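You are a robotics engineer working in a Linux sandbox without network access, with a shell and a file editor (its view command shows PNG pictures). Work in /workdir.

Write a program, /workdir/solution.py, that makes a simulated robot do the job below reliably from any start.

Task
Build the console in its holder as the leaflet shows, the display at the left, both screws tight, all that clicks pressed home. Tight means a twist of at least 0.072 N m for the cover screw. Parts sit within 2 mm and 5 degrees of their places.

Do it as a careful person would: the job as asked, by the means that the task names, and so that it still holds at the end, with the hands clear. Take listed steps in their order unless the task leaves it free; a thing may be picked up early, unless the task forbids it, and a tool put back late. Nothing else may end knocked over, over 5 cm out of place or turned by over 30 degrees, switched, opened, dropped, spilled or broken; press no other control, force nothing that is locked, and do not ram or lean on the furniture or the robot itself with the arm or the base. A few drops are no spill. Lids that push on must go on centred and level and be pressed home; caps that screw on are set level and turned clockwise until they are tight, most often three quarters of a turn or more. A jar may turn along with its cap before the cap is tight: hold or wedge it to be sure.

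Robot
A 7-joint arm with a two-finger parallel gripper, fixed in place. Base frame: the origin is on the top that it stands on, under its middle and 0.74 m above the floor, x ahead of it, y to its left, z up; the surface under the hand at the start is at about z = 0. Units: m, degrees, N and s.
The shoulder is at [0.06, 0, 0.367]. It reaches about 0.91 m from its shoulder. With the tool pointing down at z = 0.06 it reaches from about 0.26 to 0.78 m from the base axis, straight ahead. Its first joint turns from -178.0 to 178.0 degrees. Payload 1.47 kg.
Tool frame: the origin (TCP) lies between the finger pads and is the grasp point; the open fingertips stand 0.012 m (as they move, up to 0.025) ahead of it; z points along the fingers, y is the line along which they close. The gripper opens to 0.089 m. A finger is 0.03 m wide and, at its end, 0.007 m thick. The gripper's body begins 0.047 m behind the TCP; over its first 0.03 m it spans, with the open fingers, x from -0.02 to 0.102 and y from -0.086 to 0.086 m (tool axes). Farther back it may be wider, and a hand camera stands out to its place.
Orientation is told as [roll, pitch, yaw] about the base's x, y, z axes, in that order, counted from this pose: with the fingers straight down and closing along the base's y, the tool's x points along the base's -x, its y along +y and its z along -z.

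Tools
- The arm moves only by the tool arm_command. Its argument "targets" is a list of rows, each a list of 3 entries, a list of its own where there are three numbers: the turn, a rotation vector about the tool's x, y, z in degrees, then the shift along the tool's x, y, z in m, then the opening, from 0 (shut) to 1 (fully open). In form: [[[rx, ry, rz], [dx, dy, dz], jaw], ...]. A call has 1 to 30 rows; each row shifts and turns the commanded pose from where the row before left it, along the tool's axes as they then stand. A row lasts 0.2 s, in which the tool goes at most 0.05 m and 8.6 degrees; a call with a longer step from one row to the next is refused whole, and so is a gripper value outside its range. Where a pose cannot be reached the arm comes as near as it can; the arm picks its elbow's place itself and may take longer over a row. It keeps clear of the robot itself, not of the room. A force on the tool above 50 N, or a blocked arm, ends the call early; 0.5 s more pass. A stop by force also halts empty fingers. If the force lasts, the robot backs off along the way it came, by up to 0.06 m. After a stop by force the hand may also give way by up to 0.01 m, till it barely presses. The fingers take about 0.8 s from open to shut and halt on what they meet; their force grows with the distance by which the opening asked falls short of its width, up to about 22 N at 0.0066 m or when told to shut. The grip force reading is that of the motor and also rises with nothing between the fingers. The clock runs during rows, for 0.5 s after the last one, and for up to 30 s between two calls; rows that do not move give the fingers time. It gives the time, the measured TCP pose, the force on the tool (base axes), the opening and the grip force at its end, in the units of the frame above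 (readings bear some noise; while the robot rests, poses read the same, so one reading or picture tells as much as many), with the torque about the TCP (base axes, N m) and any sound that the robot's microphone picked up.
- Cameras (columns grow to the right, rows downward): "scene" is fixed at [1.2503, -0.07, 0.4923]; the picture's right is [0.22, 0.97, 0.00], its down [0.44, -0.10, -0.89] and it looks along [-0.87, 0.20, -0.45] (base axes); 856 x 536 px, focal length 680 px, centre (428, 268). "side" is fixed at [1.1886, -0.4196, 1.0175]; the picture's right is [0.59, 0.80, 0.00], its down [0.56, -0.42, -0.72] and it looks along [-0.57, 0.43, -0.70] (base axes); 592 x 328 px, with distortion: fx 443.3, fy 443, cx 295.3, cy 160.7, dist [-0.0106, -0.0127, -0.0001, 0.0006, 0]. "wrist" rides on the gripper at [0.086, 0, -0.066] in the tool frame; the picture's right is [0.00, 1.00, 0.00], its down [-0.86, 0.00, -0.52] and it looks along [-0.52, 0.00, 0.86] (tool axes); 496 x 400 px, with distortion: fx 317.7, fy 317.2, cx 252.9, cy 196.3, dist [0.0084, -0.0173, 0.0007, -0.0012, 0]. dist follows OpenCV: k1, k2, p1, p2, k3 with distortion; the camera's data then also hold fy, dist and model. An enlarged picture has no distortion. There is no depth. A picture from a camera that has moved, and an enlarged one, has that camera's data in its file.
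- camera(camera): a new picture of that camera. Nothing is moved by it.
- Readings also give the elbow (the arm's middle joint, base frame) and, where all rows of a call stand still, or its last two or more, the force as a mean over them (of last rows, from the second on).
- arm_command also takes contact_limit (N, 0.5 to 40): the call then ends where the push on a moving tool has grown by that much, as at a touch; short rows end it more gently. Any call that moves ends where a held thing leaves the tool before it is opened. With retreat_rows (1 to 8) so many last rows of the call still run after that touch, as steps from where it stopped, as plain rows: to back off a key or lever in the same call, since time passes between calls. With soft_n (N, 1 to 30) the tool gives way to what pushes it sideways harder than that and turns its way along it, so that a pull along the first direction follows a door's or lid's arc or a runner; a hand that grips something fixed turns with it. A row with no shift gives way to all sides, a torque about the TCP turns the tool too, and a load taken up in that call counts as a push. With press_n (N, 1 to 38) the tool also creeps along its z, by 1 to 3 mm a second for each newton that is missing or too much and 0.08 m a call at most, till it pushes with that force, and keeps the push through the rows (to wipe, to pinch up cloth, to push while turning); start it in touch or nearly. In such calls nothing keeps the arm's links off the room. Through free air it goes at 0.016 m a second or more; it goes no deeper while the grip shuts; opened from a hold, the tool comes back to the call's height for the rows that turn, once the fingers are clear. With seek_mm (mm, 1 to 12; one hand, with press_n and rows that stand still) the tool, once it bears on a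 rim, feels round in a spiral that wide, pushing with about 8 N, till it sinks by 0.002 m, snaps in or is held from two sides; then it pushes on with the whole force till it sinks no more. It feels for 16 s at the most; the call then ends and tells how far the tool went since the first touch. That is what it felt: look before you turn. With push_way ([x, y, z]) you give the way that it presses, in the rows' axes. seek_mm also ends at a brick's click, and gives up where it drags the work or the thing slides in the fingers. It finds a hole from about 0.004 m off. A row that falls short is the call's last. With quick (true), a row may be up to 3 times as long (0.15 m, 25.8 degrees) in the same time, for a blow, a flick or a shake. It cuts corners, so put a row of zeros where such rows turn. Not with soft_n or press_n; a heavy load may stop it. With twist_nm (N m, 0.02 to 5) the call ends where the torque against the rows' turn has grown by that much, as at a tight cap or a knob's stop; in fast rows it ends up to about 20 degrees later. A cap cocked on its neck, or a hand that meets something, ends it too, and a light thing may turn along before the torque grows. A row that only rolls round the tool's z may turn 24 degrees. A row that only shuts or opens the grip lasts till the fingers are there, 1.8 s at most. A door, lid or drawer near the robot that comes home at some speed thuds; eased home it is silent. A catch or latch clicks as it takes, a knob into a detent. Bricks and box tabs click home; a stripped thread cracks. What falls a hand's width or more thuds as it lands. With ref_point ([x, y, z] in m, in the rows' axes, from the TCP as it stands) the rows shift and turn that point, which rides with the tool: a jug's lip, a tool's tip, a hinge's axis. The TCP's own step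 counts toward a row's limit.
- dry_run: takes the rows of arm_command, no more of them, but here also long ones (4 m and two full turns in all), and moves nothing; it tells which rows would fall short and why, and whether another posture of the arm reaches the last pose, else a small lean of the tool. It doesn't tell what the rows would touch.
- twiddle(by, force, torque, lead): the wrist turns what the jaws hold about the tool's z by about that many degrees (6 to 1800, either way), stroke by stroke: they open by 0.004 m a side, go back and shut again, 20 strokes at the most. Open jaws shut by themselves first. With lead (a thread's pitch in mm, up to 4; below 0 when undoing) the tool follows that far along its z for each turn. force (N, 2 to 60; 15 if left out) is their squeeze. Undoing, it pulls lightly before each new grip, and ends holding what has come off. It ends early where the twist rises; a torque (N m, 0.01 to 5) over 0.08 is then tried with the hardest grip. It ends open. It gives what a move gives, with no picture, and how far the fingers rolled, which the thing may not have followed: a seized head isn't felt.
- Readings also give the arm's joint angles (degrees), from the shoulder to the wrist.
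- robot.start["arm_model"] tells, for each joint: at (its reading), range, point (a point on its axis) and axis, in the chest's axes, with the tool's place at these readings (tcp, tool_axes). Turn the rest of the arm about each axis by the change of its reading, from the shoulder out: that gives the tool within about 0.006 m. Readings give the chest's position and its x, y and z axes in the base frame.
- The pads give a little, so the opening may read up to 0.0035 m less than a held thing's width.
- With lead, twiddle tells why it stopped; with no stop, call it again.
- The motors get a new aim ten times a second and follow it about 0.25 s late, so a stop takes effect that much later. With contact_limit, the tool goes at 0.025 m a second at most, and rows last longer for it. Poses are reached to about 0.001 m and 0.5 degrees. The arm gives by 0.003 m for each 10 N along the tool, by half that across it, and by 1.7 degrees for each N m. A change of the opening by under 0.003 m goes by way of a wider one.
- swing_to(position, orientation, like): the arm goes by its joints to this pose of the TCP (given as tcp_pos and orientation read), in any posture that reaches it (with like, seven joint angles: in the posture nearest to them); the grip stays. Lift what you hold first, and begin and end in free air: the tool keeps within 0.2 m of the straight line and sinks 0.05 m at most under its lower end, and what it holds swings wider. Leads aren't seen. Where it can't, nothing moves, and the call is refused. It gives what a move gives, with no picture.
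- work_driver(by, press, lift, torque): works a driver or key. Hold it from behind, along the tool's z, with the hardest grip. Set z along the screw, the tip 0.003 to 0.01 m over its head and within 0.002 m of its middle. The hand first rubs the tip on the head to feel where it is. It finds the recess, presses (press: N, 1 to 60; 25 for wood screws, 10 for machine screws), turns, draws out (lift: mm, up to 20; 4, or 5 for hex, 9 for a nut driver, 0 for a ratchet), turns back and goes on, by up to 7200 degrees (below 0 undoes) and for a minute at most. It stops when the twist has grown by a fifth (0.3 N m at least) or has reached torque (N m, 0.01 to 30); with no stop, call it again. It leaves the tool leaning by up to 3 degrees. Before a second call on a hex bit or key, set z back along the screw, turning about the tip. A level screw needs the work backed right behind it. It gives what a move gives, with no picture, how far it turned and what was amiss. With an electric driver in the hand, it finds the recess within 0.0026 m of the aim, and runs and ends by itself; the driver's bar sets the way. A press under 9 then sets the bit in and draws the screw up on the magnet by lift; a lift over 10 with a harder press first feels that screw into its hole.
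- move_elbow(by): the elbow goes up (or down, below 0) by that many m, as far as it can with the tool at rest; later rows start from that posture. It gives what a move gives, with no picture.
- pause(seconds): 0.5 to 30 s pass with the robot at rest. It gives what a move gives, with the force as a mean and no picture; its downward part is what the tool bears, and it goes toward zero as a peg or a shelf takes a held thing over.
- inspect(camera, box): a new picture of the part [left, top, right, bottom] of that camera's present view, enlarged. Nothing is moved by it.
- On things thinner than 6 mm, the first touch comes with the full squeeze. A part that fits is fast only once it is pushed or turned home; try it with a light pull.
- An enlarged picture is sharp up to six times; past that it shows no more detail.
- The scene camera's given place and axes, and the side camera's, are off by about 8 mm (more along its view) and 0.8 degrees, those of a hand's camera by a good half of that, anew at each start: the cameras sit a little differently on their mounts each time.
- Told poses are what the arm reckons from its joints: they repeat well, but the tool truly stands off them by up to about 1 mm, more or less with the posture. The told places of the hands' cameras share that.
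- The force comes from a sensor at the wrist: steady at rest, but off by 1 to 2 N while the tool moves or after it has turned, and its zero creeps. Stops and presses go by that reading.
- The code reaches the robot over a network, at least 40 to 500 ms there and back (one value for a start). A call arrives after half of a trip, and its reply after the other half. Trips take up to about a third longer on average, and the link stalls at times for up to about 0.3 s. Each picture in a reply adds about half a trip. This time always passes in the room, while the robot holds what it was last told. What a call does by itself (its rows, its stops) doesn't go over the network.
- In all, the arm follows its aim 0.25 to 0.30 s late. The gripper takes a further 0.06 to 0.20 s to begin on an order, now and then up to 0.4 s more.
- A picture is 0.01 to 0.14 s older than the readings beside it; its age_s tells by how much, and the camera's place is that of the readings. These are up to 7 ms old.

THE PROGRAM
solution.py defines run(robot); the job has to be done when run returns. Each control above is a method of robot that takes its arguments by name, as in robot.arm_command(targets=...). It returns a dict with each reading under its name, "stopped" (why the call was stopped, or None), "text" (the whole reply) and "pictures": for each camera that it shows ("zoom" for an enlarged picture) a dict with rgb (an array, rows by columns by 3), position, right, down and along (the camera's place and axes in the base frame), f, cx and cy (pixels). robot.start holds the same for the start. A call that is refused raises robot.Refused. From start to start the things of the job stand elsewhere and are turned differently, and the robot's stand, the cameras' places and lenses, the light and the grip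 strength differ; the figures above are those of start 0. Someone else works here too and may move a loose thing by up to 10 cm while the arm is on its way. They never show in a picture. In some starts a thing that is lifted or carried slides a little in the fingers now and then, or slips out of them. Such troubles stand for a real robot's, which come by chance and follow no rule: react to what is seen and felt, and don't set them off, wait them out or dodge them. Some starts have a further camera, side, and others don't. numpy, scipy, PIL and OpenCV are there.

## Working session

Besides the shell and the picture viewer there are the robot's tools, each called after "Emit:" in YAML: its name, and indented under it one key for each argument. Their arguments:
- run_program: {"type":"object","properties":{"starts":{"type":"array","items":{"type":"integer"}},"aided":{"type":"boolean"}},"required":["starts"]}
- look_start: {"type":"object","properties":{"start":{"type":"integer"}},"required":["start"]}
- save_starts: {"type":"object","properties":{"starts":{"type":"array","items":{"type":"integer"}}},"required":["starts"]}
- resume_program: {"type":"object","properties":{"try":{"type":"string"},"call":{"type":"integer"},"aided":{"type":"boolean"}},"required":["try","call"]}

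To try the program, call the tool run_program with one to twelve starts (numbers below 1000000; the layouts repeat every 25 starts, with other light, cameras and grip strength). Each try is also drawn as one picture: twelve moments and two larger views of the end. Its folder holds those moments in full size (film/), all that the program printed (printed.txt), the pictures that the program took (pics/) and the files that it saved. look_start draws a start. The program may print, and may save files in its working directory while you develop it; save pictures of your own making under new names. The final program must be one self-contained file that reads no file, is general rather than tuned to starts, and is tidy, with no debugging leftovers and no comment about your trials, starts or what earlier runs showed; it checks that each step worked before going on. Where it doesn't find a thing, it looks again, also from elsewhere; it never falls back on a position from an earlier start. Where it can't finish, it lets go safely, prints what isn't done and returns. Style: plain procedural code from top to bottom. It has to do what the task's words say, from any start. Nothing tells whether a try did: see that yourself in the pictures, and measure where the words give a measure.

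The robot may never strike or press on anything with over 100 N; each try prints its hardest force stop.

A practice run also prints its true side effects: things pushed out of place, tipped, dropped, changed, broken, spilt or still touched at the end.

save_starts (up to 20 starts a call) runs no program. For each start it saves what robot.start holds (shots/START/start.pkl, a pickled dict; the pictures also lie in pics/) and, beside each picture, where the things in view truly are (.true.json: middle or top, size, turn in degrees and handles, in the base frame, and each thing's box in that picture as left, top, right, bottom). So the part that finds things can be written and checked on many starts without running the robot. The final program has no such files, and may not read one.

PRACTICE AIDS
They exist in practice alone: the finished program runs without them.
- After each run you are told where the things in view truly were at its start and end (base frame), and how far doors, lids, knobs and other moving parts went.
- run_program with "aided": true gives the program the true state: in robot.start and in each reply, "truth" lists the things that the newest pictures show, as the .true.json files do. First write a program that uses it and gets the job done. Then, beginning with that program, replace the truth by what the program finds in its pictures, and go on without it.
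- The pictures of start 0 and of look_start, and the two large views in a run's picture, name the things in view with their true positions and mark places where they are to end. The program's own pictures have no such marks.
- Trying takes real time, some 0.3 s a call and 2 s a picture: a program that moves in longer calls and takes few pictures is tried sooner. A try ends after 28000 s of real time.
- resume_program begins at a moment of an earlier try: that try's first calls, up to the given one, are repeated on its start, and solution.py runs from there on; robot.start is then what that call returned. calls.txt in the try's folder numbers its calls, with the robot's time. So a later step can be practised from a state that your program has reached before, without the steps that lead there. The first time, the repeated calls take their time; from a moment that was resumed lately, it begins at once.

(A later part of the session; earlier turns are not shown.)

Emit:
run_program:
  starts: [151,153,155,157,158,160,162,166]

```text
start 151: the program ran to its end; ended at 1593 s after 894 calls; force stops 0; side effects: none; picture: runs/050_start151/film.png
truly, at the start (base frame, m): console shell middle [0.112, 0.298, 0.013], turned 101.0 degrees; display board middle [0.44, 0.335, 0.008], turned -134.0 degrees; key board middle [0.301, 0.166, 0.017], turned 58.0 degrees; console cover middle [0.128, 0.622, 0.013], turned 86.0 degrees; green button middle [0.412, 0.478, 0.011], turned 49.0 degrees; yellow button middle [0.252, 0.694, 0.011], turned -171.0 degrees; red button middle [0.221, 0.706, 0.011], turned -10.0 degrees; cover screw middle [0.295, 0.735, 0.009], turned -163.0 degrees; cover screw middle [0.247, 0.64, 0.009], turned -27.0 degrees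; beeper middle [0.443, 0.08, 0.008], turned -166.0 degrees; display window middle [0.236, 0.058, 0.005], turned 85.0 degrees; speed knob middle [0.345, 0.483, 0.008], turned -134.0 degrees; safety tag middle [0.199, 0.556, 0.012], turned -104.0 degrees; console leaflet middle [-0.119, 0.527, 0.133], turned 90.0 degrees
truly, at the end (base frame, m): console shell middle [0.251, 0.42, 0.021], turned 90.0 degrees; display board middle [0.251, 0.353, 0.023], turned 90.0 degrees; key board middle [0.251, 0.457, 0.032], turned 90.0 degrees; console cover middle [0.251, 0.421, 0.029], turned 90.0 degrees; green button middle [0.251, 0.421, 0.033], turned 79.0 degrees; yellow button middle [0.251, 0.442, 0.033], turned -155.0 degrees; red button middle [0.251, 0.463, 0.033], turned 5.0 degrees; cover screw middle [0.251, 0.544, 0.032], turned -167.0 degrees; cover screw middle [0.251, 0.296, 0.032], turned -30.0 degrees; beeper middle [0.251, 0.523, 0.019], turned -92.0 degrees; display window middle [0.251, 0.353, 0.039], turned 90.0 degrees; speed knob middle [0.251, 0.489, 0.046], turned -104.0 degrees; safety tag middle [0.251, 0.522, 0.049], turned -90.0 degrees; cross screwdriver middle [0.041, 0.641, 0.015], turned -94.0 degrees; console leaflet middle [-0.119, 0.527, 0.133], turned 90.0 degrees
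The console is built.
calls 894 time 1593 cpu 55 odd 0

start 153: the program ran to its end; ended at 1105 s after 797 calls; force stops 0; side effects: none; picture: runs/050_start153/film.png
truly, at the start (base frame, m): console shell middle [0.435, 0.062, 0.013], turned -177.0 degrees; display board middle [0.254, -0.014, 0.008], turned 176.0 degrees; key board middle [0.348, -0.24, 0.017], turned 177.0 degrees; console cover middle [0.722, -0.197, 0.013], turned -45.0 degrees; green button middle [0.471, -0.256, 0.011], turned -110.0 degrees; yellow button middle [0.587, -0.045, 0.011], turned -164.0 degrees; red button middle [0.39, -0.155, 0.011], turned 33.0 degrees; cover screw middle [0.591, -0.292, 0.009], turned 1.0 degrees; cover screw middle [0.629, -0.319, 0.009], turned 44.0 degrees; beeper middle [0.323, 0.187, 0.008], turned -77.0 degrees; display window middle [0.258, 0.234, 0.005], turned -126.0 degrees; speed knob middle [0.666, -0.027, 0.008], turned -2.0 degrees; safety tag middle [0.539, -0.313, 0.012], turned -91.0 degrees; console leaflet middle [0.752, 0.105, 0.133], turned -42.0 degrees
truly, at the end (base frame, m): console shell middle [0.473, -0.12, 0.021], turned -45.0 degrees; display board middle [0.425, -0.072, 0.023], turned -45.0 degrees; key board middle [0.499, -0.146, 0.032], turned -45.0 degrees; console cover middle [0.473, -0.121, 0.029], turned -45.0 degrees; green button middle [0.473, -0.121, 0.033], turned -125.0 degrees; yellow button middle [0.488, -0.135, 0.033], turned 151.0 degrees; red button middle [0.503, -0.15, 0.033], turned 18.0 degrees; cover screw middle [0.385, -0.032, 0.032], turned -32.0 degrees; cover screw middle [0.561, -0.208, 0.032], turned 11.0 degrees; beeper middle [0.546, -0.193, 0.019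], turned -152.0 degrees; display window middle [0.425, -0.073, 0.039], turned 135.0 degrees; speed knob middle [0.521, -0.168, 0.046], turned -47.0 degrees; safety tag middle [0.545, -0.192, 0.049], turned -45.0 degrees; cross screwdriver middle [0.803, -0.158, 0.015], turned 137.0 degrees; console leaflet middle [0.752, 0.105, 0.133], turned -42.0 degrees
The console is built.
calls 797 time 1105 cpu 52 odd 0

start 155: the program ran to its end; ended at 1286 s after 961 calls; force stops 0; side effects: none; picture: runs/050_start155/film.png
truly, at the start (base frame, m): console shell middle [0.634, -0.317, 0.013], turned -175.0 degrees; display board middle [0.766, -0.015, 0.008], turned -109.0 degrees; key board middle [0.767, -0.133, 0.017], turned 176.0 degrees; console cover middle [0.275, -0.248, 0.013], turned 180.0 degrees; green button middle [0.53, -0.253, 0.011], turned 8.0 degrees; yellow button middle [0.412, -0.305, 0.011], turned 96.0 degrees; red button middle [0.568, -0.244, 0.011], turned 162.0 degrees; cover screw middle [0.224, -0.146, 0.009], turned -51.0 degrees; cover screw middle [0.334, -0.085, 0.009], turned 168.0 degrees; beeper middle [0.561, 0.001, 0.008], turned 82.0 degrees; display window middle [0.873, -0.058, 0.005], turned 82.0 degrees; speed knob middle [0.397, -0.004, 0.008], turned 120.0 degrees; safety tag middle [0.448, -0.249, 0.012], turned 139.0 degrees; console leaflet middle [0.482, -0.52, 0.133], turned -179.0 degrees; cross screwdriver middle [0.246, -0.359, 0.015], turned -12.0 degrees
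truly, at the end (base frame, m): console shell middle [0.479, -0.15, 0.021], turned -180.0 degrees; display board middle [0.547, -0.15, 0.023], turned -179.0 degrees; key board middle [0.443, -0.15, 0.032], turned -180.0 degrees; console cover middle [0.48, -0.15, 0.029], turned -180.0 degrees; green button middle [0.479, -0.15, 0.033], turned 8.0 degrees; yellow button middle [0.458, -0.15, 0.033], turned -173.0 degrees; red button middle [0.437, -0.15, 0.033], turned -168.0 degrees; cover screw middle [0.603, -0.15, 0.032], turned -42.0 degrees; cover screw middle [0.355, -0.15, 0.032], turned -137.0 degrees; beeper middle [0.376, -0.15, 0.019], turned 82.0 degrees; display window middle [0.548, -0.15, 0.039], turned 0.0 degrees; speed knob middle [0.411, -0.15, 0.046], turned 120.0 degrees; safety tag middle [0.379, -0.15, 0.049], turned -180.0 degrees; cross screwdriver middle [0.246, -0.36, 0.015], turned -14.0 degrees; console leaflet middle [0.482, -0.52, 0.133], turned -179.0 degrees
The console is built.
calls 961 time 1286 cpu 67 odd 0

start 157: the program ran to its end; ended at 1436 s after 895 calls; force stops 0; side effects: none; picture: runs/050_start157/film.png
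truly, at the start (base frame, m): console shell middle [0.172, 0.367, 0.013], turned 168.0 degrees; display board middle [0.265, 0.037, 0.008], turned -119.0 degrees; key board middle [0.426, 0.099, 0.017], turned 22.0 degrees; console cover middle [0.7, 0.327, 0.013], turned 2.0 degrees; green button middle [0.545, 0.119, 0.011], turned 30.0 degrees; yellow button middle [0.657, 0.234, 0.011], turned -129.0 degrees; red button middle [0.445, 0.349, 0.011], turned -124.0 degrees; cover screw middle [0.732, 0.195, 0.009], turned 58.0 degrees; cover screw middle [0.666, 0.186, 0.009], turned -115.0 degrees; beeper middle [0.26, 0.116, 0.008], turned 78.0 degrees; display window middle [0.138, 0.248, 0.005], turned -137.0 degrees; speed knob middle [0.671, 0.116, 0.008], turned -22.0 degrees; safety tag middle [0.772, 0.198, 0.012], turned -158.0 degrees
truly, at the end (base frame, m): console shell middle [0.47, 0.2, 0.021], turned 0.0 degrees; display board middle [0.401, 0.2, 0.023], turned 0.0 degrees; key board middle [0.506, 0.2, 0.032], turned 0.0 degrees; console cover middle [0.469, 0.2, 0.029], turned 0.0 degrees; green button middle [0.47, 0.2, 0.033], turned 16.0 degrees; yellow button middle [0.491, 0.2, 0.033], turned -128.0 degrees; red button middle [0.512, 0.2, 0.033], turned -169.0 degrees; cover screw middle [0.594, 0.2, 0.032], turned -102.0 degrees; display window middle [0.401, 0.2, 0.039], turned 180.0 degrees; speed knob middle [0.538, 0.201, 0.046], turned -35.0 degrees; safety tag middle [0.57, 0.2, 0.049], turned 180.0 degrees; cross screwdriver middle [0.715, 0.406, 0.015], turned 177.0 degrees; console leaflet middle [0.399, 0.553, 0.133], turned 4.0 degrees
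The console is built.
calls 895 time 1436 cpu 53 odd 1

start 158: the program ran to its end; ended at 1267 s after 1061 calls; force stops 0; side effects: none; picture: runs/050_start158/film.png
truly, at the start (base frame, m): console shell middle [0.683, 0.171, 0.013], turned 48.0 degrees; display board middle [0.596, 0.264, 0.008], turned -58.0 degrees; key board middle [0.589, 0.428, 0.017], turned -94.0 degrees; console cover middle [0.41, -0.107, 0.013], turned 41.0 degrees; green button middle [0.261, 0.035, 0.011], turned -87.0 degrees; yellow button middle [0.197, -0.055, 0.011], turned -148.0 degrees; red button middle [0.549, 0.066, 0.011], turned 143.0 degrees; cover screw middle [0.238, -0.165, 0.017], turned -135.0 degrees; cover screw middle [0.223, -0.078, 0.009], turned 94.0 degrees; beeper middle [0.685, 0.3, 0.008], turned 130.0 degrees; display window middle [0.406, 0.338, 0.005], turned 58.0 degrees; speed knob middle [0.414, 0.242, 0.008], turned 4.0 degrees; safety tag middle [0.46, 0.217, 0.012], turned 58.0 degrees
truly, at the end (base frame, m): console shell middle [0.446, 0.092, 0.021], turned -135.0 degrees; display board middle [0.493, 0.14, 0.023], turned -135.0 degrees; key board middle [0.42, 0.067, 0.032], turned -135.0 degrees; console cover middle [0.445, 0.093, 0.029], turned -135.0 degrees; green button middle [0.445, 0.092, 0.033], turned -57.0 degrees; yellow button middle [0.43, 0.078, 0.033], turned -89.0 degrees; red button middle [0.415, 0.063, 0.033], turned 173.0 degrees; cover screw middle [0.358, 0.005, 0.032], turned -62.0 degrees; cover screw middle [0.533, 0.18, 0.032], turned 120.0 degrees; display window middle [0.494, 0.141, 0.039], turned 45.0 degrees; speed knob middle [0.397, 0.045, 0.046], turned 19.0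 degrees; safety tag middle [0.374, 0.021, 0.049], turned 45.0 degrees; cross screwdriver middle [0.423, -0.208, 0.015], turned 46.0 degrees; console leaflet middle [0.678, -0.145, 0.133], turned -135.0 degrees
The console is built.
calls 1061 time 1267 cpu 77 odd 0

start 160: the program ran to its end; ended at 1508 s after 1020 calls; force stops 0; side effects: none; picture: runs/050_start160/film.png
truly, at the start (base frame, m): console shell middle [0.748, -0.188, 0.013], turned -13.0 degrees; display board middle [0.571, 0.066, 0.008], turned 1.0 degrees; key board middle [0.691, -0.029, 0.017], turned -174.0 degrees; console cover middle [0.21, -0.209, 0.013], turned 177.0 degrees; green button middle [0.143, -0.084, 0.011], turned -94.0 degrees; yellow button middle [0.272, 0.021, 0.011], turned -33.0 degrees; red button middle [0.46, -0.234, 0.011], turned 107.0 degrees; cover screw middle [0.233, -0.13, 0.009], turned -9.0 degrees; beeper middle [0.752, -0.079, 0.008], turned 143.0 degrees; display window middle [0.847, -0.051, 0.005], turned -134.0 degrees; speed knob middle [0.466, -0.296, 0.008], turned -63.0 degrees; safety tag middle [0.446, -0.007, 0.012], turned -94.0 degrees
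truly, at the end (base frame, m): console shell middle [0.43, -0.101, 0.021], turned 180.0 degrees; display board middle [0.498, -0.101, 0.023], turned 180.0 degrees; key board middle [0.393, -0.1, 0.032], turned -180.0 degrees; console cover middle [0.429, -0.1, 0.029], turned 180.0 degrees; green button middle [0.429, -0.1, 0.033], turned -55.0 degrees; yellow button middle [0.408, -0.1, 0.033], turned 59.0 degrees; red button middle [0.387, -0.1, 0.033], turned 137.0 degrees; cover screw middle [0.306, -0.101, 0.032], turned 11.0 degrees; cover screw middle [0.554, -0.101, 0.032], turned -110.0 degrees; beeper middle [0.327, -0.101, 0.019], turned 69.0 degrees; display window middle [0.497, -0.1, 0.039], turned 180.0 degrees; speed knob middle [0.361, -0.1, 0.046], turned -33.0 degrees; safety tag middle [0.328, -0.1, 0.049], turned 180.0 degrees; cross screwdriver middle [0.13, -0.3, 0.015], turned -11.0 degrees; console leaflet middle [0.446, -0.462, 0.133], turned -179.0 degrees
The console is built.
calls 1020 time 1507 cpu 101 odd 11

start 162: the program ran to its end; ended at 1555 s after 886 calls; force stops 0; side effects: none; picture: runs/050_start162/film.png
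truly, at the start (base frame, m): console shell middle [0.265, 0.412, 0.013], turned 1.0 degrees; display board middle [0.313, 0.076, 0.008], turned -65.0 degrees; key board middle [-0.031, 0.256, 0.017], turned -104.0 degrees; console cover middle [0.586, 0.377, 0.013], turned 3.0 degrees; green button middle [0.668, 0.206, 0.011], turned -65.0 degrees; yellow button middle [0.477, 0.085, 0.011], turned -32.0 degrees; red button middle [0.494, 0.173, 0.011], turned -150.0 degrees; cover screw middle [0.525, 0.137, 0.009], turned 84.0 degrees; cover screw middle [0.616, 0.148, 0.009], turned -4.0 degrees; beeper middle [0.12, 0.35, 0.008], turned 32.0 degrees; display window middle [0.199, 0.277, 0.005], turned -102.0 degrees; speed knob middle [0.442, 0.127, 0.008], turned -131.0 degrees; safety tag middle [0.61, 0.215, 0.012], turned -148.0 degrees
truly, at the end (base frame, m): console shell middle [0.419, 0.25, 0.021], turned 0.0 degrees; display board middle [0.352, 0.249, 0.023], turned 0.0 degrees; key board middle [0.455, 0.249, 0.032], turned 0.0 degrees; console cover middle [0.419, 0.249, 0.029], turned 0.0 degrees; green button middle [0.419, 0.249, 0.033], turned -80.0 degrees; yellow button middle [0.44, 0.249, 0.033], turned -47.0 degrees; red button middle [0.461, 0.249, 0.033], turned -165.0 degrees; cover screw middle [0.543, 0.25, 0.032], turned -35.0 degrees; display window middle [0.351, 0.249, 0.039], turned -180.0 degrees; speed knob middle [0.487, 0.249, 0.046], turned -146.0 degrees; safety tag middle [0.52, 0.249, 0.049], turned -180.0 degrees; cross screwdriver middle [0.702, 0.47, 0.015], turned -174.0 degrees; console leaflet middle [0.349, 0.61, 0.133], turned 1.0 degrees
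The console is built.
calls 886 time 1554 cpu 66 odd 2

start 166: the program ran to its end; ended at 1629 s after 1076 calls; force stops 0; side effects: none; picture: runs/050_start166/film.png
truly, at the start (base frame, m): console shell middle [0.514, -0.243, 0.013], turned -179.0 degrees; display board middle [0.794, 0.031, 0.008], turned -156.0 degrees; key board middle [0.76, -0.206, 0.017], turned -38.0 degrees; console cover middle [0.289, -0.162, 0.013], turned 179.0 degrees; green button middle [0.271, 0.075, 0.011], turned 149.0 degrees; yellow button middle [0.312, 0.041, 0.011], turned -39.0 degrees; red button middle [0.283, -0.04, 0.011], turned -31.0 degrees; cover screw middle [0.217, -0.028, 0.009], turned 106.0 degrees; cover screw middle [0.214, -0.067, 0.009], turned 161.0 degrees; beeper middle [0.542, -0.16, 0.008], turned -125.0 degrees; display window middle [0.64, 0.09, 0.005], turned -111.0 degrees; speed knob middle [0.431, 0.053, 0.008], turned -171.0 degrees; safety tag middle [0.29, -0.084, 0.012], turned -70.0 degrees
truly, at the end (base frame, m): console shell middle [0.48, -0.05, 0.021], turned 180.0 degrees; display board middle [0.548, -0.049, 0.023], turned 180.0 degrees; key board middle [0.444, -0.049, 0.032], turned 180.0 degrees; console cover middle [0.48, -0.049, 0.029], turned 180.0 degrees; green button middle [0.48, -0.049, 0.033], turned 134.0 degrees; yellow button middle [0.459, -0.049, 0.033], turned -53.0 degrees; red button middle [0.438, -0.049, 0.033], turned 12.0 degrees; cover screw middle [0.604, -0.05, 0.032], turned 107.0 degrees; cover screw middle [0.356, -0.049, 0.032], turned 179.0 degrees; beeper middle [0.377, -0.05, 0.019], turned -110.0 degrees; display window middle [0.548, -0.05, 0.039],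 turned 180.0 degrees; speed knob middle [0.412, -0.049, 0.046], turned 173.0 degrees; safety tag middle [0.379, -0.049, 0.049], turned -1.0 degrees; cross screwdriver middle [0.247, -0.245, 0.015], turned -3.0 degrees; console leaflet middle [0.492, -0.412, 0.133], turned -178.0 degrees
The console is built.
calls 1076 time 1629 cpu 95 odd 0
```

```bash
cd /workdir; for r in runs/050_*; do echo == $r; grep '!' $r/trace.txt | cut -c1-170 | head -12; grep -c "approach -> None" $r/trace.txt; grep "stroke" $r/trace.txt | awk '{print $NF}' | tr '\n' ' ' | cut -c1-300; echo; done; cat src/j_screw.py
```

```text
== runs/050_start151
1
180.0 0.01 180.0 0 180.0 0.02 180.0 0.01 180.0 -0.02 180.0 0.01 18.0 0 18.0 0 18.0 0.19 180.0 0 180.0 0.01 180.0 0.02 180.0 0.01 180.0 0 180.0 0.02 18.0 0.01 18.0 0.17 

== runs/050_start153
2
180.0 0 180.0 0 180.0 0.02 180.0 0.01 180.0 0 180.0 0 18.0 0 18.0 0.02 18.0 0.19 180.0 0.01 180.0 0.01 180.0 0 180.0 -0.01 180.0 0.02 180.0 0 18.0 0 18.0 0.17 

== runs/050_start155
2
180.0 0.01 180.0 0.02 180.0 0 180.0 0.01 180.0 0 180.0 0.02 18.0 0 18.0 0.02 18.0 0.18 180.0 0 180.0 0.01 180.0 0.01 180.0 0.02 180.0 0 180.0 0 18.0 0 18.0 0.02 18.0 0 18.0 0.17 

== runs/050_start157
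 400  553.3         !REFUSED swing_to it found no way there; nothing moved
0
180.0 0.01 180.0 0.02 180.0 0.02 180.0 0.01 180.0 0.01 180.0 0.01 18.0 0.02 18.0 0.01 18.0 0.25 180.0 0 180.0 0.02 180.0 0.01 180.0 0.01 180.0 0.01 180.0 0.02 18.0 0.02 18.0 0.01 18.0 0.22 

== runs/050_start158
2
180.0 0.01 180.0 0 180.0 0.03 180.0 0.01 180.0 -0.01 180.0 -0.02 18.0 0.02 18.0 -0.01 18.0 0.17 180.0 0.01 180.0 -0.01 180.0 0 180.0 -0.01 180.0 0.01 180.0 0.01 18.0 0.01 18.0 0.01 18.0 0.16 

== runs/050_start160
  45   35.2   !travel failed -45 [-11.0, 31.0, 0.0, 119.4, 0.0, 29.5, -10.8] <558.9 -96.8 84.4 y-0.2 t0.0>
  86  111.6       !STOP arm_command stopped in row 3: the held thing left the tool; the commanded pose is now the measured one
  86  111.6     !travel failed -85 [18.6, 23.7, 5.2, 128.5, -4.3, 28.0, -150.4] <488.9 191.4 101.0 y177.5 t0.1>
 226  315.8           !REFUSED swing_to it found no way there; nothing moved
 276  385.9           !STOP arm_command stopped in row 1: the held thing left the tool; the commanded pose is now the measured one
 276  385.9         !travel failed -273 [10.9, 31.1, 0.7, 111.7, 1.0, 52.5, 4.5] <522.6 98.1 106.7 y6.3 t15.4>
 514  674.6         !REFUSED swing_to it found no way there; nothing moved
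 893 1357.5           !STOP swing_to the held thing left the tool; the commanded pose is now the measured one
 893 1357.5         !travel failed -891 [19.7, 54.3, -4.4, 94.6, 16.9, -2.1, 34.9] <748.8 167.8 78.6 y-38.9 t33.4>
 957 1424.3       !STOP swing_to the held thing left the tool; the commanded pose is now the measured one
 957 1424.3     !travel failed -955 [-12.5, 21.0, -0.4, 133.2, 0.4, 26.0, -13.2] <496.5 -100.4 100.1 y-0.0 t0.2>
0
180.0 0.01 180.0 0.01 180.0 0.01 180.0 0 180.0 -0.01 180.0 0 18.0 -0.02 18.0 0.01 18.0 0.2 180.0 -0.01 180.0 0.01 180.0 0.01 180.0 0.01 180.0 -0.01 180.0 0.01 18.0 -0.01 18.0 0.04 18.0 0.16 

== runs/050_start162
 440  668.4         !REFUSED swing_to it found no way there; nothing moved
 769 1357.3         !REFUSED swing_to it found no way there; nothing moved
2
180.0 -0.01 180.0 0 180.0 0.01 180.0 0.01 180.0 0 180.0 0.01 18.0 0 18.0 0.02 18.0 0.15 180.0 0 180.0 0.01 180.0 0.01 180.0 0.01 180.0 0.01 180.0 0 18.0 0.01 18.0 0.03 18.0 0.16 

== runs/050_start166
5
180.0 0 180.0 0.01 180.0 0 180.0 0.01 180.0 0 180.0 0.01 18.0 0 18.0 -0.01 18.0 0.15 180.0 0.01 180.0 0.02 180.0 -0.01 180.0 0 180.0 -0.01 180.0 -0.01 18.0 0 18.0 0.01 18.0 0.16 

# ---------------------------------------------------------------- the screwdriver
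# It is taken steeply from behind and then tipped on the table till it points along the fingers.

STEEP = 58.0
FROM_BEHIND = shift(-70, 0, 26.3) @ turn(z=180) @ DOWN @ turn(y=STEEP)
STROKE = 270.0
LONG_STROKES = 6
BIT_PUSH = 8.0
BIT_PLAY = 11.0
SEATING = 0.03
TIGHT = 0.115
ZERO_DRIFT = 0.001
SCREW_HEIGHT = 17.5


def driver_tip(rig):
    """Where the driver's tip is, in the tool's frame."""
    return (rig["held"] @ DRIVER_TIP)[:3, 3]


def slant_of(rig):
    """The angle by which the driver's tip stands off the tool's axis, toward the camera."""
    return np.degrees(np.arctan2(*driver_tip(rig)[[0, 2]]))


def tones_at(view, pose, offsets, middles):
    """For each offset of the driver, the colours of small patches round these points on it."""
    patches = [(x, y + dy, z + dz) for x, y, z in middles for dy in (-0.5, 0.5) for dz in np.linspace(-1.3, 1.3, 5)]
    colours = sample(view["light"], pixels(view, apply(pose, offsets[:, None] + patches)))
    return np.log(colours.reshape(len(offsets), len(middles), -1, 3).mean(2) + 10)


def aim_at_bit(pose, view):
    """Swivels the driver about its handle till its bit lies on a dark patch, with light at both sides and on the shaft."""
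    offsets = np.mgrid[-28:28:0.25, -4:4:0.25, 0:1].reshape(3, -1).T
    middles = [(2.6, side * y, z) for y, z in ((1.7, 13), (4.6, 12), (1.2, 18)) for side in (-1, 1)]
    tones = tones_at(view, pose, offsets, middles).mean(2)
    x, y, _ = np.degrees(offsets[np.argmax(tones[:, 2:].min(1) + tones[:, 2:].mean(1) - tones[:, :2].sum(1))] / 145)
    return pose @ shift(z=160) @ turn(y, -x) @ shift(z=-160)


def aim_at_grip(pose, view):
    """Shifts the driver till both ends of its black grip lie where the handle's colour begins."""
    offsets = np.mgrid[-12:12:0.2, 0:1, -14:14:0.2].reshape(3, -1).T
    ends = (9.6, 3, 127.2, -1.6), (13.9, 7.5, 189, 1.6)
    middles = [(x, side * y, z + dz) for x, y, z, outward in ends for side in (-1, 1) for dz in (outward, -outward)]
    redness = tones_at(view, pose, offsets, middles) @ [1, 0, -1]
    contrast = (redness[:, ::2] - np.abs(redness[:, 1::2])).reshape(-1, 2, 2).mean(2)
    return pose @ shift(*offsets[np.argmax(contrast.clip(0.25).sum(1) - 0.002 * length(offsets * [3, 1, 1]))])


def measure_driver(rig):
    """Measures how the driver sits in the hand, with the table behind its tip; tells whether it was seen well."""
    pose = rig["tool"] @ rig["held"] @ DRIVER_TIP
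    whole, close = look(rig), look(rig, corners((50, 20, 40), pose, 10))
    for _ in range(3):
        pose = aim_at_grip(aim_at_bit(pose, close), whole)
    pose = aim_at_bit(pose, close)
    pose, share = refine(driver_shape(), pose, [whole, close], (0.01, 1, 0.01, 1, 0.2, 0.01), pose @ shift(z=160), 1.0)
    if share > FITS:
        rig["held"] = inverse(rig["tool"]) @ pose @ inverse(DRIVER_TIP)
    return share > FITS


def tipping_pose(rig, site, slant):
    """The tool's pose, turned as the site is, with the driver at this slant and its tip on the site."""
    return site @ shift(*-apply(turn(y=slant), (0, 0, length(driver_tip(rig)))))


def tipping_site(rig, lean, slants, near):
    """A spot on the table, and a way to lean the hand, where there is room to tip the driver through these slants."""
    things, hand = obstacles(rig, "driver"), hand_points(33 + FINGER_ROOM)
    for spot in free_spots(rig, "driver", near):
        for yaw in (0, 30, -30, 60, -60, 90, -90, 120, -120, 150, -150, 180):
            site = spot @ turn(z=180 + yaw) @ DOWN @ turn(y=lean)
            tools = [tipping_pose(rig, site, slant) for slant in slants]
            drivers = [site @ turn(y=slant) @ turn(x=180) @ inverse(DRIVER_TIP) for slant in slants]
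            if all(in_reach(tool, 25) and cv2.pointPolygonTest(rig["table"], tuple(tool[:2, 3]), True) > 45 for tool in tools):
                if min(gaps_to(things[1:], hand, tools).min(), gaps_to(things[1:], part_points("driver"), drivers).min()) > 20:
                    if all(effort(rig, tool, hand, things) < EASY for tool in tools):
                        return site
    raise RuntimeError("there is no room on the table to turn the screwdriver")


def tip_driver(rig, lean, slant, near):
    """Sets the driver's tip on the table and lowers the hand round it, so that it swivels between the fingers."""
    site = tipping_site(rig, lean, (slant_of(rig), slant), near)
    if not carry(rig, shift(z=25) @ tipping_pose(rig, site, slant_of(rig)) @ rig["held"]):
        return False
    measure_driver(rig)
    first = slant_of(rig)
    move(rig, [shift(z=10) @ tipping_pose(rig, site, first)])
    touch(rig, shift(z=-3) @ tipping_pose(rig, site, first), 2.0)
    move(rig, [shift(z=-1) @ tipping_pose(rig, site, angle) for angle in np.linspace(first, slant, 9)], step=6.0)
    rig["held"] = turn(y=slant - first) @ rig["held"]
    return still_held(rig)


def line_up_driver(rig):
    """Swivels the driver till its tip lies on the tool's axis; tells whether it does."""
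    if not tip_driver(rig, -42, 4, rig["tool"]):
        return False
    for _ in range(4):
        measure_driver(rig)
        tip = driver_tip(rig)
        if tip[0] < 3.5:
            break
        move(rig, [rig["aim"] @ shift(tip[0] - 1.5, 0, tip[2] - length(tip))], step=5.0)
        rig["held"] = turn(y=-slant_of(rig)) @ rig["held"]
    return still_held(rig)


def lay_driver_down(rig, near):
    if tip_driver(rig, STEEP, 23.0, near):
        tip = rig["tool"] @ rig["held"] @ DRIVER_TIP
        release(rig, upright(*tip[:2, 3], 0, yaw_of(rig["tool"])) @ shift(-DRIVER_TIP[0, 3]), 14)


def over_screw(rig, name, roll, height, centring=1.2):
    """The tool's pose with the driver's tip this high over the head of the loose screw.

    The hand circles round the tip, but keeps a little nearer to the screw, which draws the tip toward the tool's axis.
    """
    head, tip = seat_of(rig, name) @ shift(z=SCREW_HEIGHT + height), driver_tip(rig)
    tip[:2] *= max(0.0, 1 - centring / (length(tip[:2]) + 1e-9))
    return upright(*head[:3, 3], bearing_of(head) + roll + 180) @ DOWN @ shift(*-tip)


def tip_height(rig, name):
    return rig["tool"][2, 3] - over_screw(rig, name, 0, 0)[2, 3]


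def roll_through(rig, poses):
    reply = note(rig, rig["robot"].arm_command(targets=rows_through(rig["aim"], poses, 0)))
    rig["aim"] = rig["tool"] if reply["stopped"] else poses[-1]


def torque(rig):
    return rig["reply"]["wrist_torque"][2]


def drive(rig, name, roll, angle):
    """Turns the bit clockwise from this roll while pushing on it; gives the torque that is then read."""
    height = tip_height(rig, name)
    turned = np.r_[0, np.linspace(2, angle - 2, int(angle / 8) + 2), angle, angle]
    poses = [bearing_down(rig, over_screw(rig, name, roll - part, height - part / 450), BIT_PUSH) for part in turned]
    roll_through(rig, poses)
    return torque(rig)


def stroke(rig, name, step):
    """Sets the bit into the screw, turns it step by step as far as the wrist goes or till it is tight, and lifts it out.

    The bit is eased back into its play first, or it would cling and lift the console.
    Gives the twist that the screw bore. The sensor's zero wanders as the wrist rolls, so that is told by how far
    the reading falls as the bit lets go.
    """
    touch(rig, shift(z=-9 - tip_height(rig, name)) @ rig["aim"], 2.0, 1.0)
    swing(rig, over_screw(rig, name, STROKE / 2, tip_height(rig, name)))
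    roll, twist, tare = STROKE / 2, 0.0, torque(rig)
    while roll > -STROKE / 2 - 25 * (twist > SEATING) and twist < TIGHT and still_held(rig):
        angle = 6.0 if twist > SEATING else min(step, 90.0 if roll > 100 else roll + STROKE / 2)
        reading = drive(rig, name, roll, angle)
        tare += min(0.7 * (reading - tare), ZERO_DRIFT * angle)
        roll, twist = roll - angle, reading - tare
    height, roll = tip_height(rig, name), roll + BIT_PLAY / 2
    move(rig, [bearing_down(rig, over_screw(rig, name, roll, height), 4)], settle=1)
    move(rig, [over_screw(rig, name, roll, height), over_screw(rig, name, roll, height + 7)], step=4.0)
    borne = tare + twist - torque(rig)
    roll_through(rig, [rig["aim"] @ turn(z=-part) for part in np.linspace(0, STROKE / 2 - roll, 15)[1:]])
    return borne


def driver_in_line(rig):
    """Measures the driver over the bare table beside the console and brings it back; tells whether it is still in line."""
    here, above, tip = rig["aim"], shift(z=15) @ rig["aim"], driver_tip(rig)
    points, things = np.r_[hand_points(rig["width"]), [tip]], obstacles(rig, "driver")[1:]
    poses = [shift(*apply(turn(z=bearing), (75, 0, 0))) @ above for bearing in range(0, 360, 30)]
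    poses.sort(key=lambda pose: -gaps_to(things, [tip + (tip - rig["mount"][:3, 3]) / 4], [pose]).min())
    free = (pose for pose in poses if in_reach(pose, 8) and gaps_to(things, points, between(above, [pose], 20)).min() > 8
            and follow(rig, rig["reply"]["joint angles"], [above, pose]))
    move(rig, [above, next(free, above)], step=30.0)
    seen = still_held(rig) and measure_driver(rig)
    move(rig, [above, here], step=30.0)
    return seen and still_held(rig) and length(driver_tip(rig) - [0, 0, 174]) < 16


def tighten(rig, name):
    """Runs a screw down with the driver till it bears the twist, twice over if that comes early; tells whether it does."""
    if not carry(rig, over_screw(rig, name, STROKE / 2, 12) @ rig["held"]):
        return False
    twists = [0.0]
    for _ in range(20):
        if not driver_in_line(rig):
            return False
        seat = seat_of(rig, name)
        measure_built(rig, "cover", look(rig, corners((50, 50, 18), seat)), seat, [(PARTS["driver"]["shape"], rig["tool"] @ rig["held"])])
        move(rig, [over_screw(rig, name, STROKE / 2, min(3.0, tip_height(rig, name)), centring=0)], settle=1)
        due = rig["strokes"][name] >= LONG_STROKES
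        twists.append(stroke(rig, name, 6.0 if twists[-1] > SEATING + 0.01 else 18.0 if due else 180.0))
        rig["strokes"][name] += 1
        if not still_held(rig) or min(twists[-1 if due else -2:]) > TIGHT:
            return still_held(rig)
        swing(rig, rig["aim"], postures(rig, rig["aim"])[0])
    raise RuntimeError(f"the {name} does not get tight")


def put_driver_back(rig, home):
    places = [home @ shift(x, y) for x, y in ((0, 0), (15, 0), (-15, 0), (0, 15), (0, -15), (30, 0), (-30, 0))]
    for place in places:
        grips = [(grip, width, 0) for _, grip, width in islice(workable(rig, "driver", moving_grips("driver", place)), 4)]
        if grips:
            fetch(rig, "driver", grips)
            if set_down(rig, place):
                return
    raise RuntimeError("the screwdriver could not be put back")


def tighten_screws(rig):
    loose = list(SCREWS)
    for _ in range(6):
        fetch(rig, "driver", [(FROM_BEHIND, 33, 0)])
        if line_up_driver(rig):
            while loose and still_held(rig) and tighten(rig, loose[0]):
                loose.pop(0)
        if still_held(rig):
            lay_driver_down(rig, rig["homes"]["driver"])
        if not loose:
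            put_driver_back(rig, rig["homes"]["driver"])
            if not lies_in_seat(rig, "cover"):
                rig["built"].remove("cover")
                fit_part(rig, "cover")
            return
    raise RuntimeError("the screws could not be tightened")
```

View /workdir/runs/050_start160/film.png

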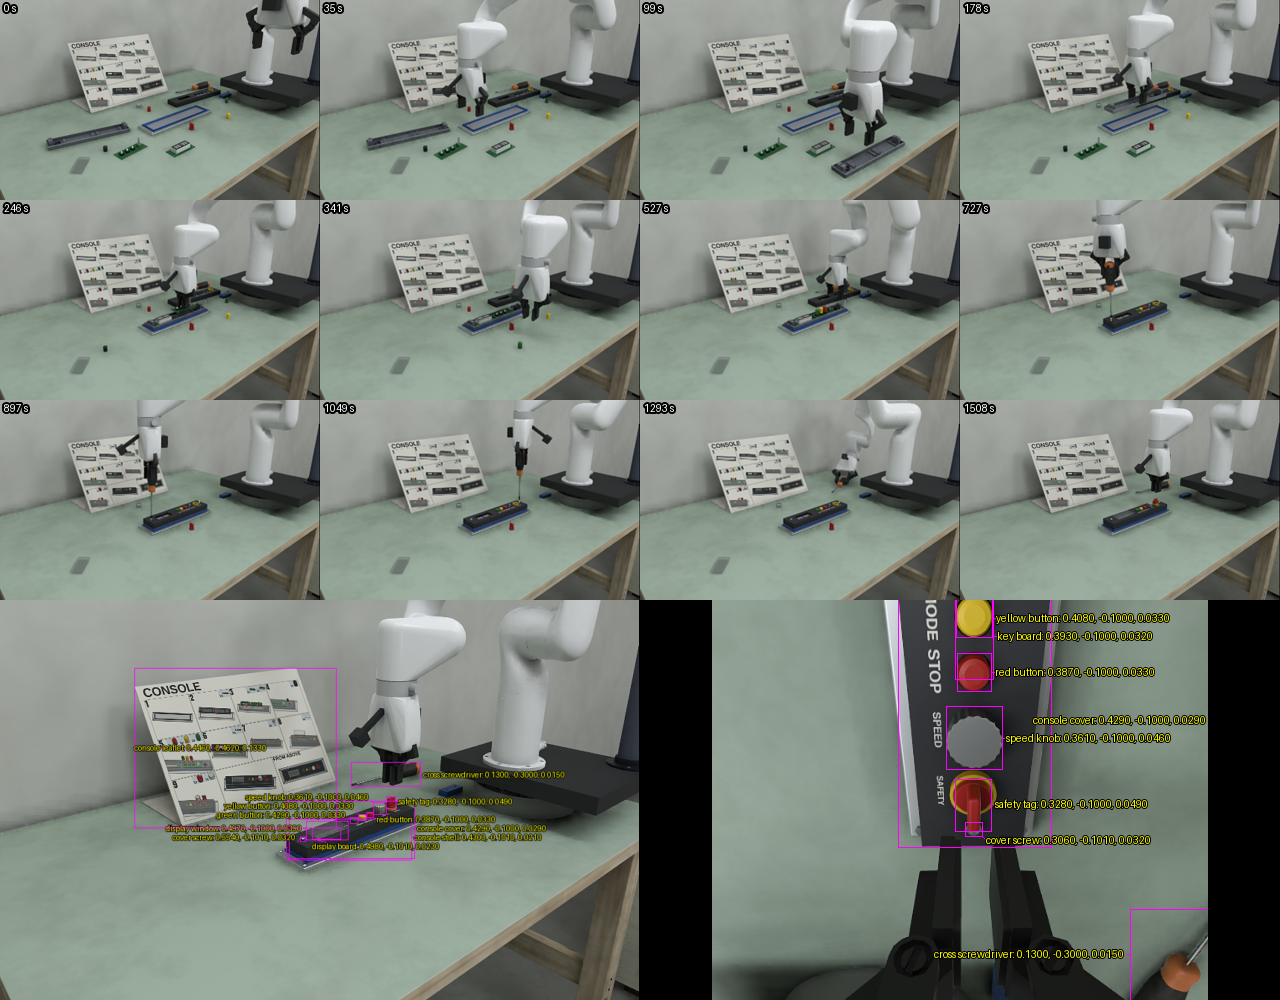

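```bash
cd /workdir; cat src/i_build.py src/k_run.py; cat dev/mk.py
```

```text
# ---------------------------------------------------------------- fitting the parts

# For each part: what it goes onto, from how high, the push in newtons, whether it clicks, and
# how far along the console the hand keeps from its middle to stay clear of its neighbours.
FITTING = {
    "shell": ("holder", 22, 12, False, 0),
    "display board": ("shell", 24, 12, False, 0),
    "key board": ("shell", 24, 12, False, 0),
    "beeper": ("shell", 28, 10, True, -4),
    "green button": ("key board", 26, 13, True, 0),
    "yellow button": ("key board", 26, 13, True, 0),
    "red button": ("key board", 26, 13, True, 0),
    "cover": ("shell", 40, 12, False, 0),
    "left screw": ("cover", 22, 4, False, 0),
    "right screw": ("cover", 22, 4, False, 9),
    "window": ("cover", 22, 12, True, 0),
    "knob": ("cover", 22, 12, True, 0),
    "safety tag": ("cover", 22, 12, True, 0),
}
NUDGES = [(0, 0), (0, 0), (0.7, 0), (-0.7, 0), (0, 0.6), (0, -0.6)]


def base_of(rig, name):
    """What a part goes onto. Once the cover is screwed to the shell, the two go into the holder as one."""
    return "holder" if name == "cover" and any(rig["strokes"].values()) else FITTING[name][0]


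def seat_of(rig, name):
    base = base_of(rig, name)
    if base == "holder":
        return rig["holder"] @ shift(*PARTS[name]["seat"])
    return rig["poses"][base] @ shift(*np.subtract(PARTS[name]["seat"], PARTS[base]["seat"]))


def fitting_grips(rig, name):
    """The grips with which a part can be put in its seat, each with its width and handicap.

    They are upright, but for those on a screw: that needs no push, and would not stand safely if it were set down.
    """
    place, _, width, height = PARTS[name]["grips"][0]
    seat, grips = seat_of(rig, name), []
    for yaw in (0, 180):
        grip = grip_pose(place + FITTING[name][4], yaw, width, height)
        if roll_of(seat @ grip) < 165 and gaps_to([(STAND, np.eye(4))], HAND_BODY, [seat @ grip])[0] > 15:
            grips.append((grip, width, (roll_of(seat @ grip) / 140) ** 3))
    manners = [(height - 0.5, lean) for lean in LEANS[1:]] + [(height + 1.8, -17, False)]
    for manner in manners if name in SCREWS else ():
        options = [(shift(z=1.5) @ seat, grip_pose(0, yaw, width, *manner), width, 0) for yaw in range(0, 360, 15)]
        grips += [(grip, width, 0.3) for _, grip, _ in islice(workable(rig, name, options), 1)]
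    return grips


def built_shapes(rig, *skipped):
    return [(HOLDER, rig["holder"])] + [(PARTS[name]["shape"], rig["poses"][name]) for name in rig["built"] if name not in skipped]


def measure_built(rig, name, view, near, hiders=()):
    """Measures the holder or a fitted part anew, as the hand camera sees it from here."""
    places, shape = (rig, HOLDER) if name == "holder" else (rig["poses"], PARTS[name]["shape"])
    others = built_shapes(rig, name)[name == "holder":] + list(hiders)
    pose, share = refine(shape, places[name], [view], (0.7, 0.7, 0.01, 0.01, 0.01, 0.05), near, 1.0, others)
    if 0 < share < 0.8:
        moved = search(shape, [places[name]], [view], (3, 3, 0), near, others, grain=0.3)[0]
        moved, better = refine(shape, moved, [view], (0.7, 0.7, 0.01, 0.01, 0.01, 0.05), near, 0.7, others)
        pose, share = (moved, better) if better > share + 0.08 else (pose, share)
    if share > FITS:
        places[name] = pose


def offer(rig, name, nudge):
    """Lines the held part up over its seat and pushes it in. Gives how far it then stands proud."""
    height, wanted = FITTING[name][1:3]
    size, seat = PARTS[name]["size"], seat_of(rig, name)
    view = look(rig, np.r_[corners(size, seat, 12), corners(size, shift(z=height) @ seat, 3)])
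    check_grip(rig, view)
    measure_built(rig, base_of(rig, name), view, seat, [(PARTS[name]["shape"], rig["tool"] @ rig["held"])])
    goal = seat_of(rig, name) @ shift(*nudge) @ inverse(rig["held"])
    move(rig, [shift(z=height - 4) @ goal], settle=1)
    return push(rig, shift(z=-5) @ goal, wanted) - goal[2, 3]


def press_home(rig, name):
    """Presses on a part's top with the shut fingers; tells whether it is home."""
    top = seat_of(rig, name) @ shift(z=PARTS[name]["size"][2] + tip_reach(0))
    goal = min((top @ turn(z=yaw) @ DOWN for yaw in (90, -90)), key=roll_of)
    set_fingers(rig, 0)
    if not travel(rig, shift(z=12) @ goal):
        return False
    reached = push(rig, shift(z=-5) @ goal, 22)
    move(rig, [shift(z=STAND_OFF) @ goal], step=15.0)
    return rig["snapped"] or abs(reached - goal[2, 3]) < 1.0


def sits_level(rig, name, views, least):
    """Measures a part in these views; tells whether so much of its outline shows it level in its seat."""
    seat, (shape, size, period) = seat_of(rig, name), (PARTS[name][key] for key in ("shape", "size", "period"))
    swivel, top = 1 if period else 0.01, shift(z=size[2])
    play, proud = (2.6, 4.5) if FITTING[name][3] or name in SCREWS else (2.0, 1.8)
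    guesses = [search(shape, [shift(z=lift) @ seat], views, (2.5, 2.5, 0.7), seat, grain=0.3)[0] for lift in (-0.7, 0.7, 2, 3.5)]
    pose, share = max((refine(shape, guess, views, (1, 1, 2, 0.01, 0.01, swivel)) for guess in guesses + [seat]),
                      key=lambda fit: fit[1])
    askew, better = refine(shape, pose, views, (1, 1, 2, 3, 3, swivel), pose @ top, 2.0)
    if better > share + 0.08:
        pose, share = askew, better
    rig["poses"][name], offset = pose, ((pose - seat) @ top)[:3, 3]
    return share > least and length(offset[:2]) < play and -2.5 < offset[2] < proud and np.ptp(corners(size, pose)[::2, 2]) < 2.2


def looks_seated(rig, name, least):
    """Looks at the part under the hand from two sides; tells whether it is in its seat."""
    views = [close_view(rig, name, seat_of(rig, name), 8)]
    for aside in asides(rig, rig["aim"])[:1]:
        move(rig, [aside])
        views.append(close_view(rig, name, seat_of(rig, name), 8))
    return sits_level(rig, name, views, least)


def put_in(rig, name):
    """Puts the held part in its seat; tells whether it sits there."""
    _, height, _, clicks, _ = FITTING[name]
    if not carry(rig, shift(z=height) @ seat_of(rig, name)):
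        return False
    for nudge in NUDGES:
        proud = offer(rig, name, nudge)
        if rig["snapped"] or proud < (2.5 if clicks or name in SCREWS else 1.0):
            release(rig, shift(z=0 if clicks else proud) @ seat_of(rig, name), 5)
            return rig["snapped"] or (press_home(rig, name) if clicks else looks_seated(rig, name, FITS - 0.1))
        above = shift(z=height) @ seat_of(rig, name) @ inverse(rig["held"])
        move(rig, [above], step=8.0)
        if not still_held(rig):
            return False
        swing(rig, above)
    put_aside(rig)
    return False


def put_aside(rig):
    """Sets the held part down on a free spot of the table."""
    name, pose = rig["holding"], rig["tool"] @ rig["held"]
    goals = [spot @ turn(z=yaw_of(pose) - bearing_of(pose)) for spot in free_spots(rig, name, pose)]
    goals = [goal for goal in goals if gaps_to(obstacles(rig, name)[1:], part_points(name), [goal]).min() > 10]
    options = [(goal, inverse(rig["held"]), rig["width"], 0.1 * rank) for rank, goal in enumerate(goals[:20])]
    set_down(rig, next(workable(rig, name, options), [rig["poses"][name]])[0])


def try_to_take(rig, name, grips):
    """Takes a part with one of the wanted grips; tells whether it did.

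    If the part lies too far or too close for them, it is only moved to a free spot.
    """
    options = ways_to_take(name, rig["poses"][name], grips)
    option = next(workable(rig, name, options, EASY if grips[0][0] is FROM_BEHIND else np.inf), None)
    if option is None:
        relocate(rig, name, grips)
    return option is not None and take(rig, name, *option)


def stand_up(rig, name):
    """Takes a toppled part with its foot sticking out, and sets it down on the foot's rim so that it rocks upright."""
    long, wide, _ = PARTS[name]["size"]
    grip = upright(2 - long / 2, 0, 4.9, 180) @ DOWN @ turn(y=-8) @ shift(16, 0, -tip_reach(wide))
    options = [(spot @ turn(z=yaw) @ turn(y=-74) @ shift(long / 2), grip, wide, 0.02 * rank)
               for rank, spot in enumerate(free_spots(rig, name, rig["poses"][name])[:40]) for yaw in (0, 40, -40, 80, -80)]
    for goal, _, _ in islice(workable(rig, name, options), 1):
        if try_to_take(rig, name, [(grip, wide, 0)]) and set_down(rig, goal):
            forget(rig, name)


def fetch(rig, name, grips):
    """Gets a part into the hand with one of the wanted grips, wherever and however it lies."""
    for _ in range(10):
        form = locate(rig, name)
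        if form != name:
            stand_up(rig, form)
        elif try_to_take(rig, name, grips):
            return
    raise RuntimeError(f"the {name} could not be picked up")


def lies_in_seat(rig, name):
    """Takes the empty hand over a part's seat, and tells whether the part lies in it."""
    above = [seat_of(rig, name) @ upright(0, 0, PARTS[name]["size"][2] + 65, yaw) @ DOWN for yaw in (0, 180)]
    rise(rig)
    set_fingers(rig, 60)
    return travel(rig, min(above, key=roll_of)) and looks_seated(rig, name, FITS + 0.1)


def fell_into_seat(rig, name):
    """Tells whether a part that left the hand over its seat lies in it, and presses it home if it clicks."""
    seat, known = seat_of(rig, name), name in rig["poses"]
    if length((rig["poses" if known else "last seen"][name] - seat)[:2, 3]) > 15:
        return False
    rig["poses"].setdefault(name, seat)
    if lies_in_seat(rig, name) and (not FITTING[name][3] or press_home(rig, name)):
        return True
    forget(rig, name)
    return False


def fit_part(rig, name):
    for _ in range(5):
        fetch(rig, name, fitting_grips(rig, name))
        if put_in(rig, name) or fell_into_seat(rig, name):
            rig["built"].append(name)
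            return
    raise RuntimeError(f"the {name} would not go into its seat")


# ---------------------------------------------------------------- the job

STEPS = ["shell", "display board", "key board", "beeper", "green button", "yellow button", "red button", "cover",
         "left screw", "right screw", "tightening the screws", "window", "knob", "safety tag"]


def new_rig(robot):
    rig = {"robot": robot, "model": robot.start["arm_model"], "wrist": make_view(robot.start["pictures"]["wrist"]),
           "opening": WIDE_OPEN, "holding": None, "held": None, "finger sights": [], "table": np.zeros((0, 2)),
           "fixtures": {}, "poses": {}, "homes": {}, "last seen": {}, "misses": [], "dead ends": [], "built": [],
           "strokes": dict.fromkeys(SCREWS, 0), "snapped": False}
    note(rig, robot.start)
    rig.update(aim=rig["tool"], mount=inverse(rig["tool"]) @ rig["wrist"]["told"])
    return rig


def stand_clear(rig):
    """Sets down what the hand still holds, and lifts the hand away."""
    if still_held(rig):
        if rig["holding"] == "driver" and driver_tip(rig)[2] > 150:
            lay_driver_down(rig, rig["tool"])
        else:
            put_aside(rig)
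    rise(rig)


def run(robot):
    rig, steps = new_rig(robot), list(STEPS)
    try:
        survey(rig)
        while steps:
            if steps[0] in PARTS:
                fit_part(rig, steps[0])
            else:
                tighten_screws(rig)
            steps.pop(0)
        print("The console is built.")
    except (RuntimeError, robot.Refused) as trouble:
        print(f"Stopped because {trouble}. Not done: {', '.join(steps)}.")
    try:
        stand_clear(rig)
    except (RuntimeError, robot.Refused) as trouble:
        print(f"The hand could not stand clear: {trouble}.")
"""mk.py            -> solution.py with harness
mk.py RUN CALL   -> resume harness
mk.py final"""
import sys,glob,pickle,base64,zlib
s=''.join(open(f).read() for f in sorted(glob.glob('/workdir/src/[a-z]_*.py')))
if sys.argv[1:]!=['final']: s+=open('/workdir/dev/h1.py').read()
if len(sys.argv)>2:
    R=pickle.load(open(glob.glob(f'/workdir/runs/{sys.argv[1]}*')[0]+'/rigs.pkl','rb')); c=int(sys.argv[2])
    s+=f'''
_nm,_a,_rig,_w=pickle.loads(zlib.decompress(base64.b64decode({base64.b64encode(zlib.compress(R[c]))!r})))
CALLS[0]={c}
def new_rig(robot):
    rig=dict(_rig,robot=robot,wrist=dict(_w,rgb=np.zeros((400,496,3),np.uint8))); rig['finger sights']=[0]; note(rig,robot.start if 'tcp_pos' in robot.start else robot.pause(seconds=0.5))
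    rig['fixtures']['wall']=(WALL,rig['fixtures']['wall'][1])
    return rig
def survey(rig): pass
STEPS=STEPS[STEPS.index(_a[0]) if _nm=='fit_part' else 10:]
'''
    if len(sys.argv)>3: s+=f'STEPS=STEPS[:{sys.argv[3]}]\n'
open('/workdir/solution.py','w').write(s)
```

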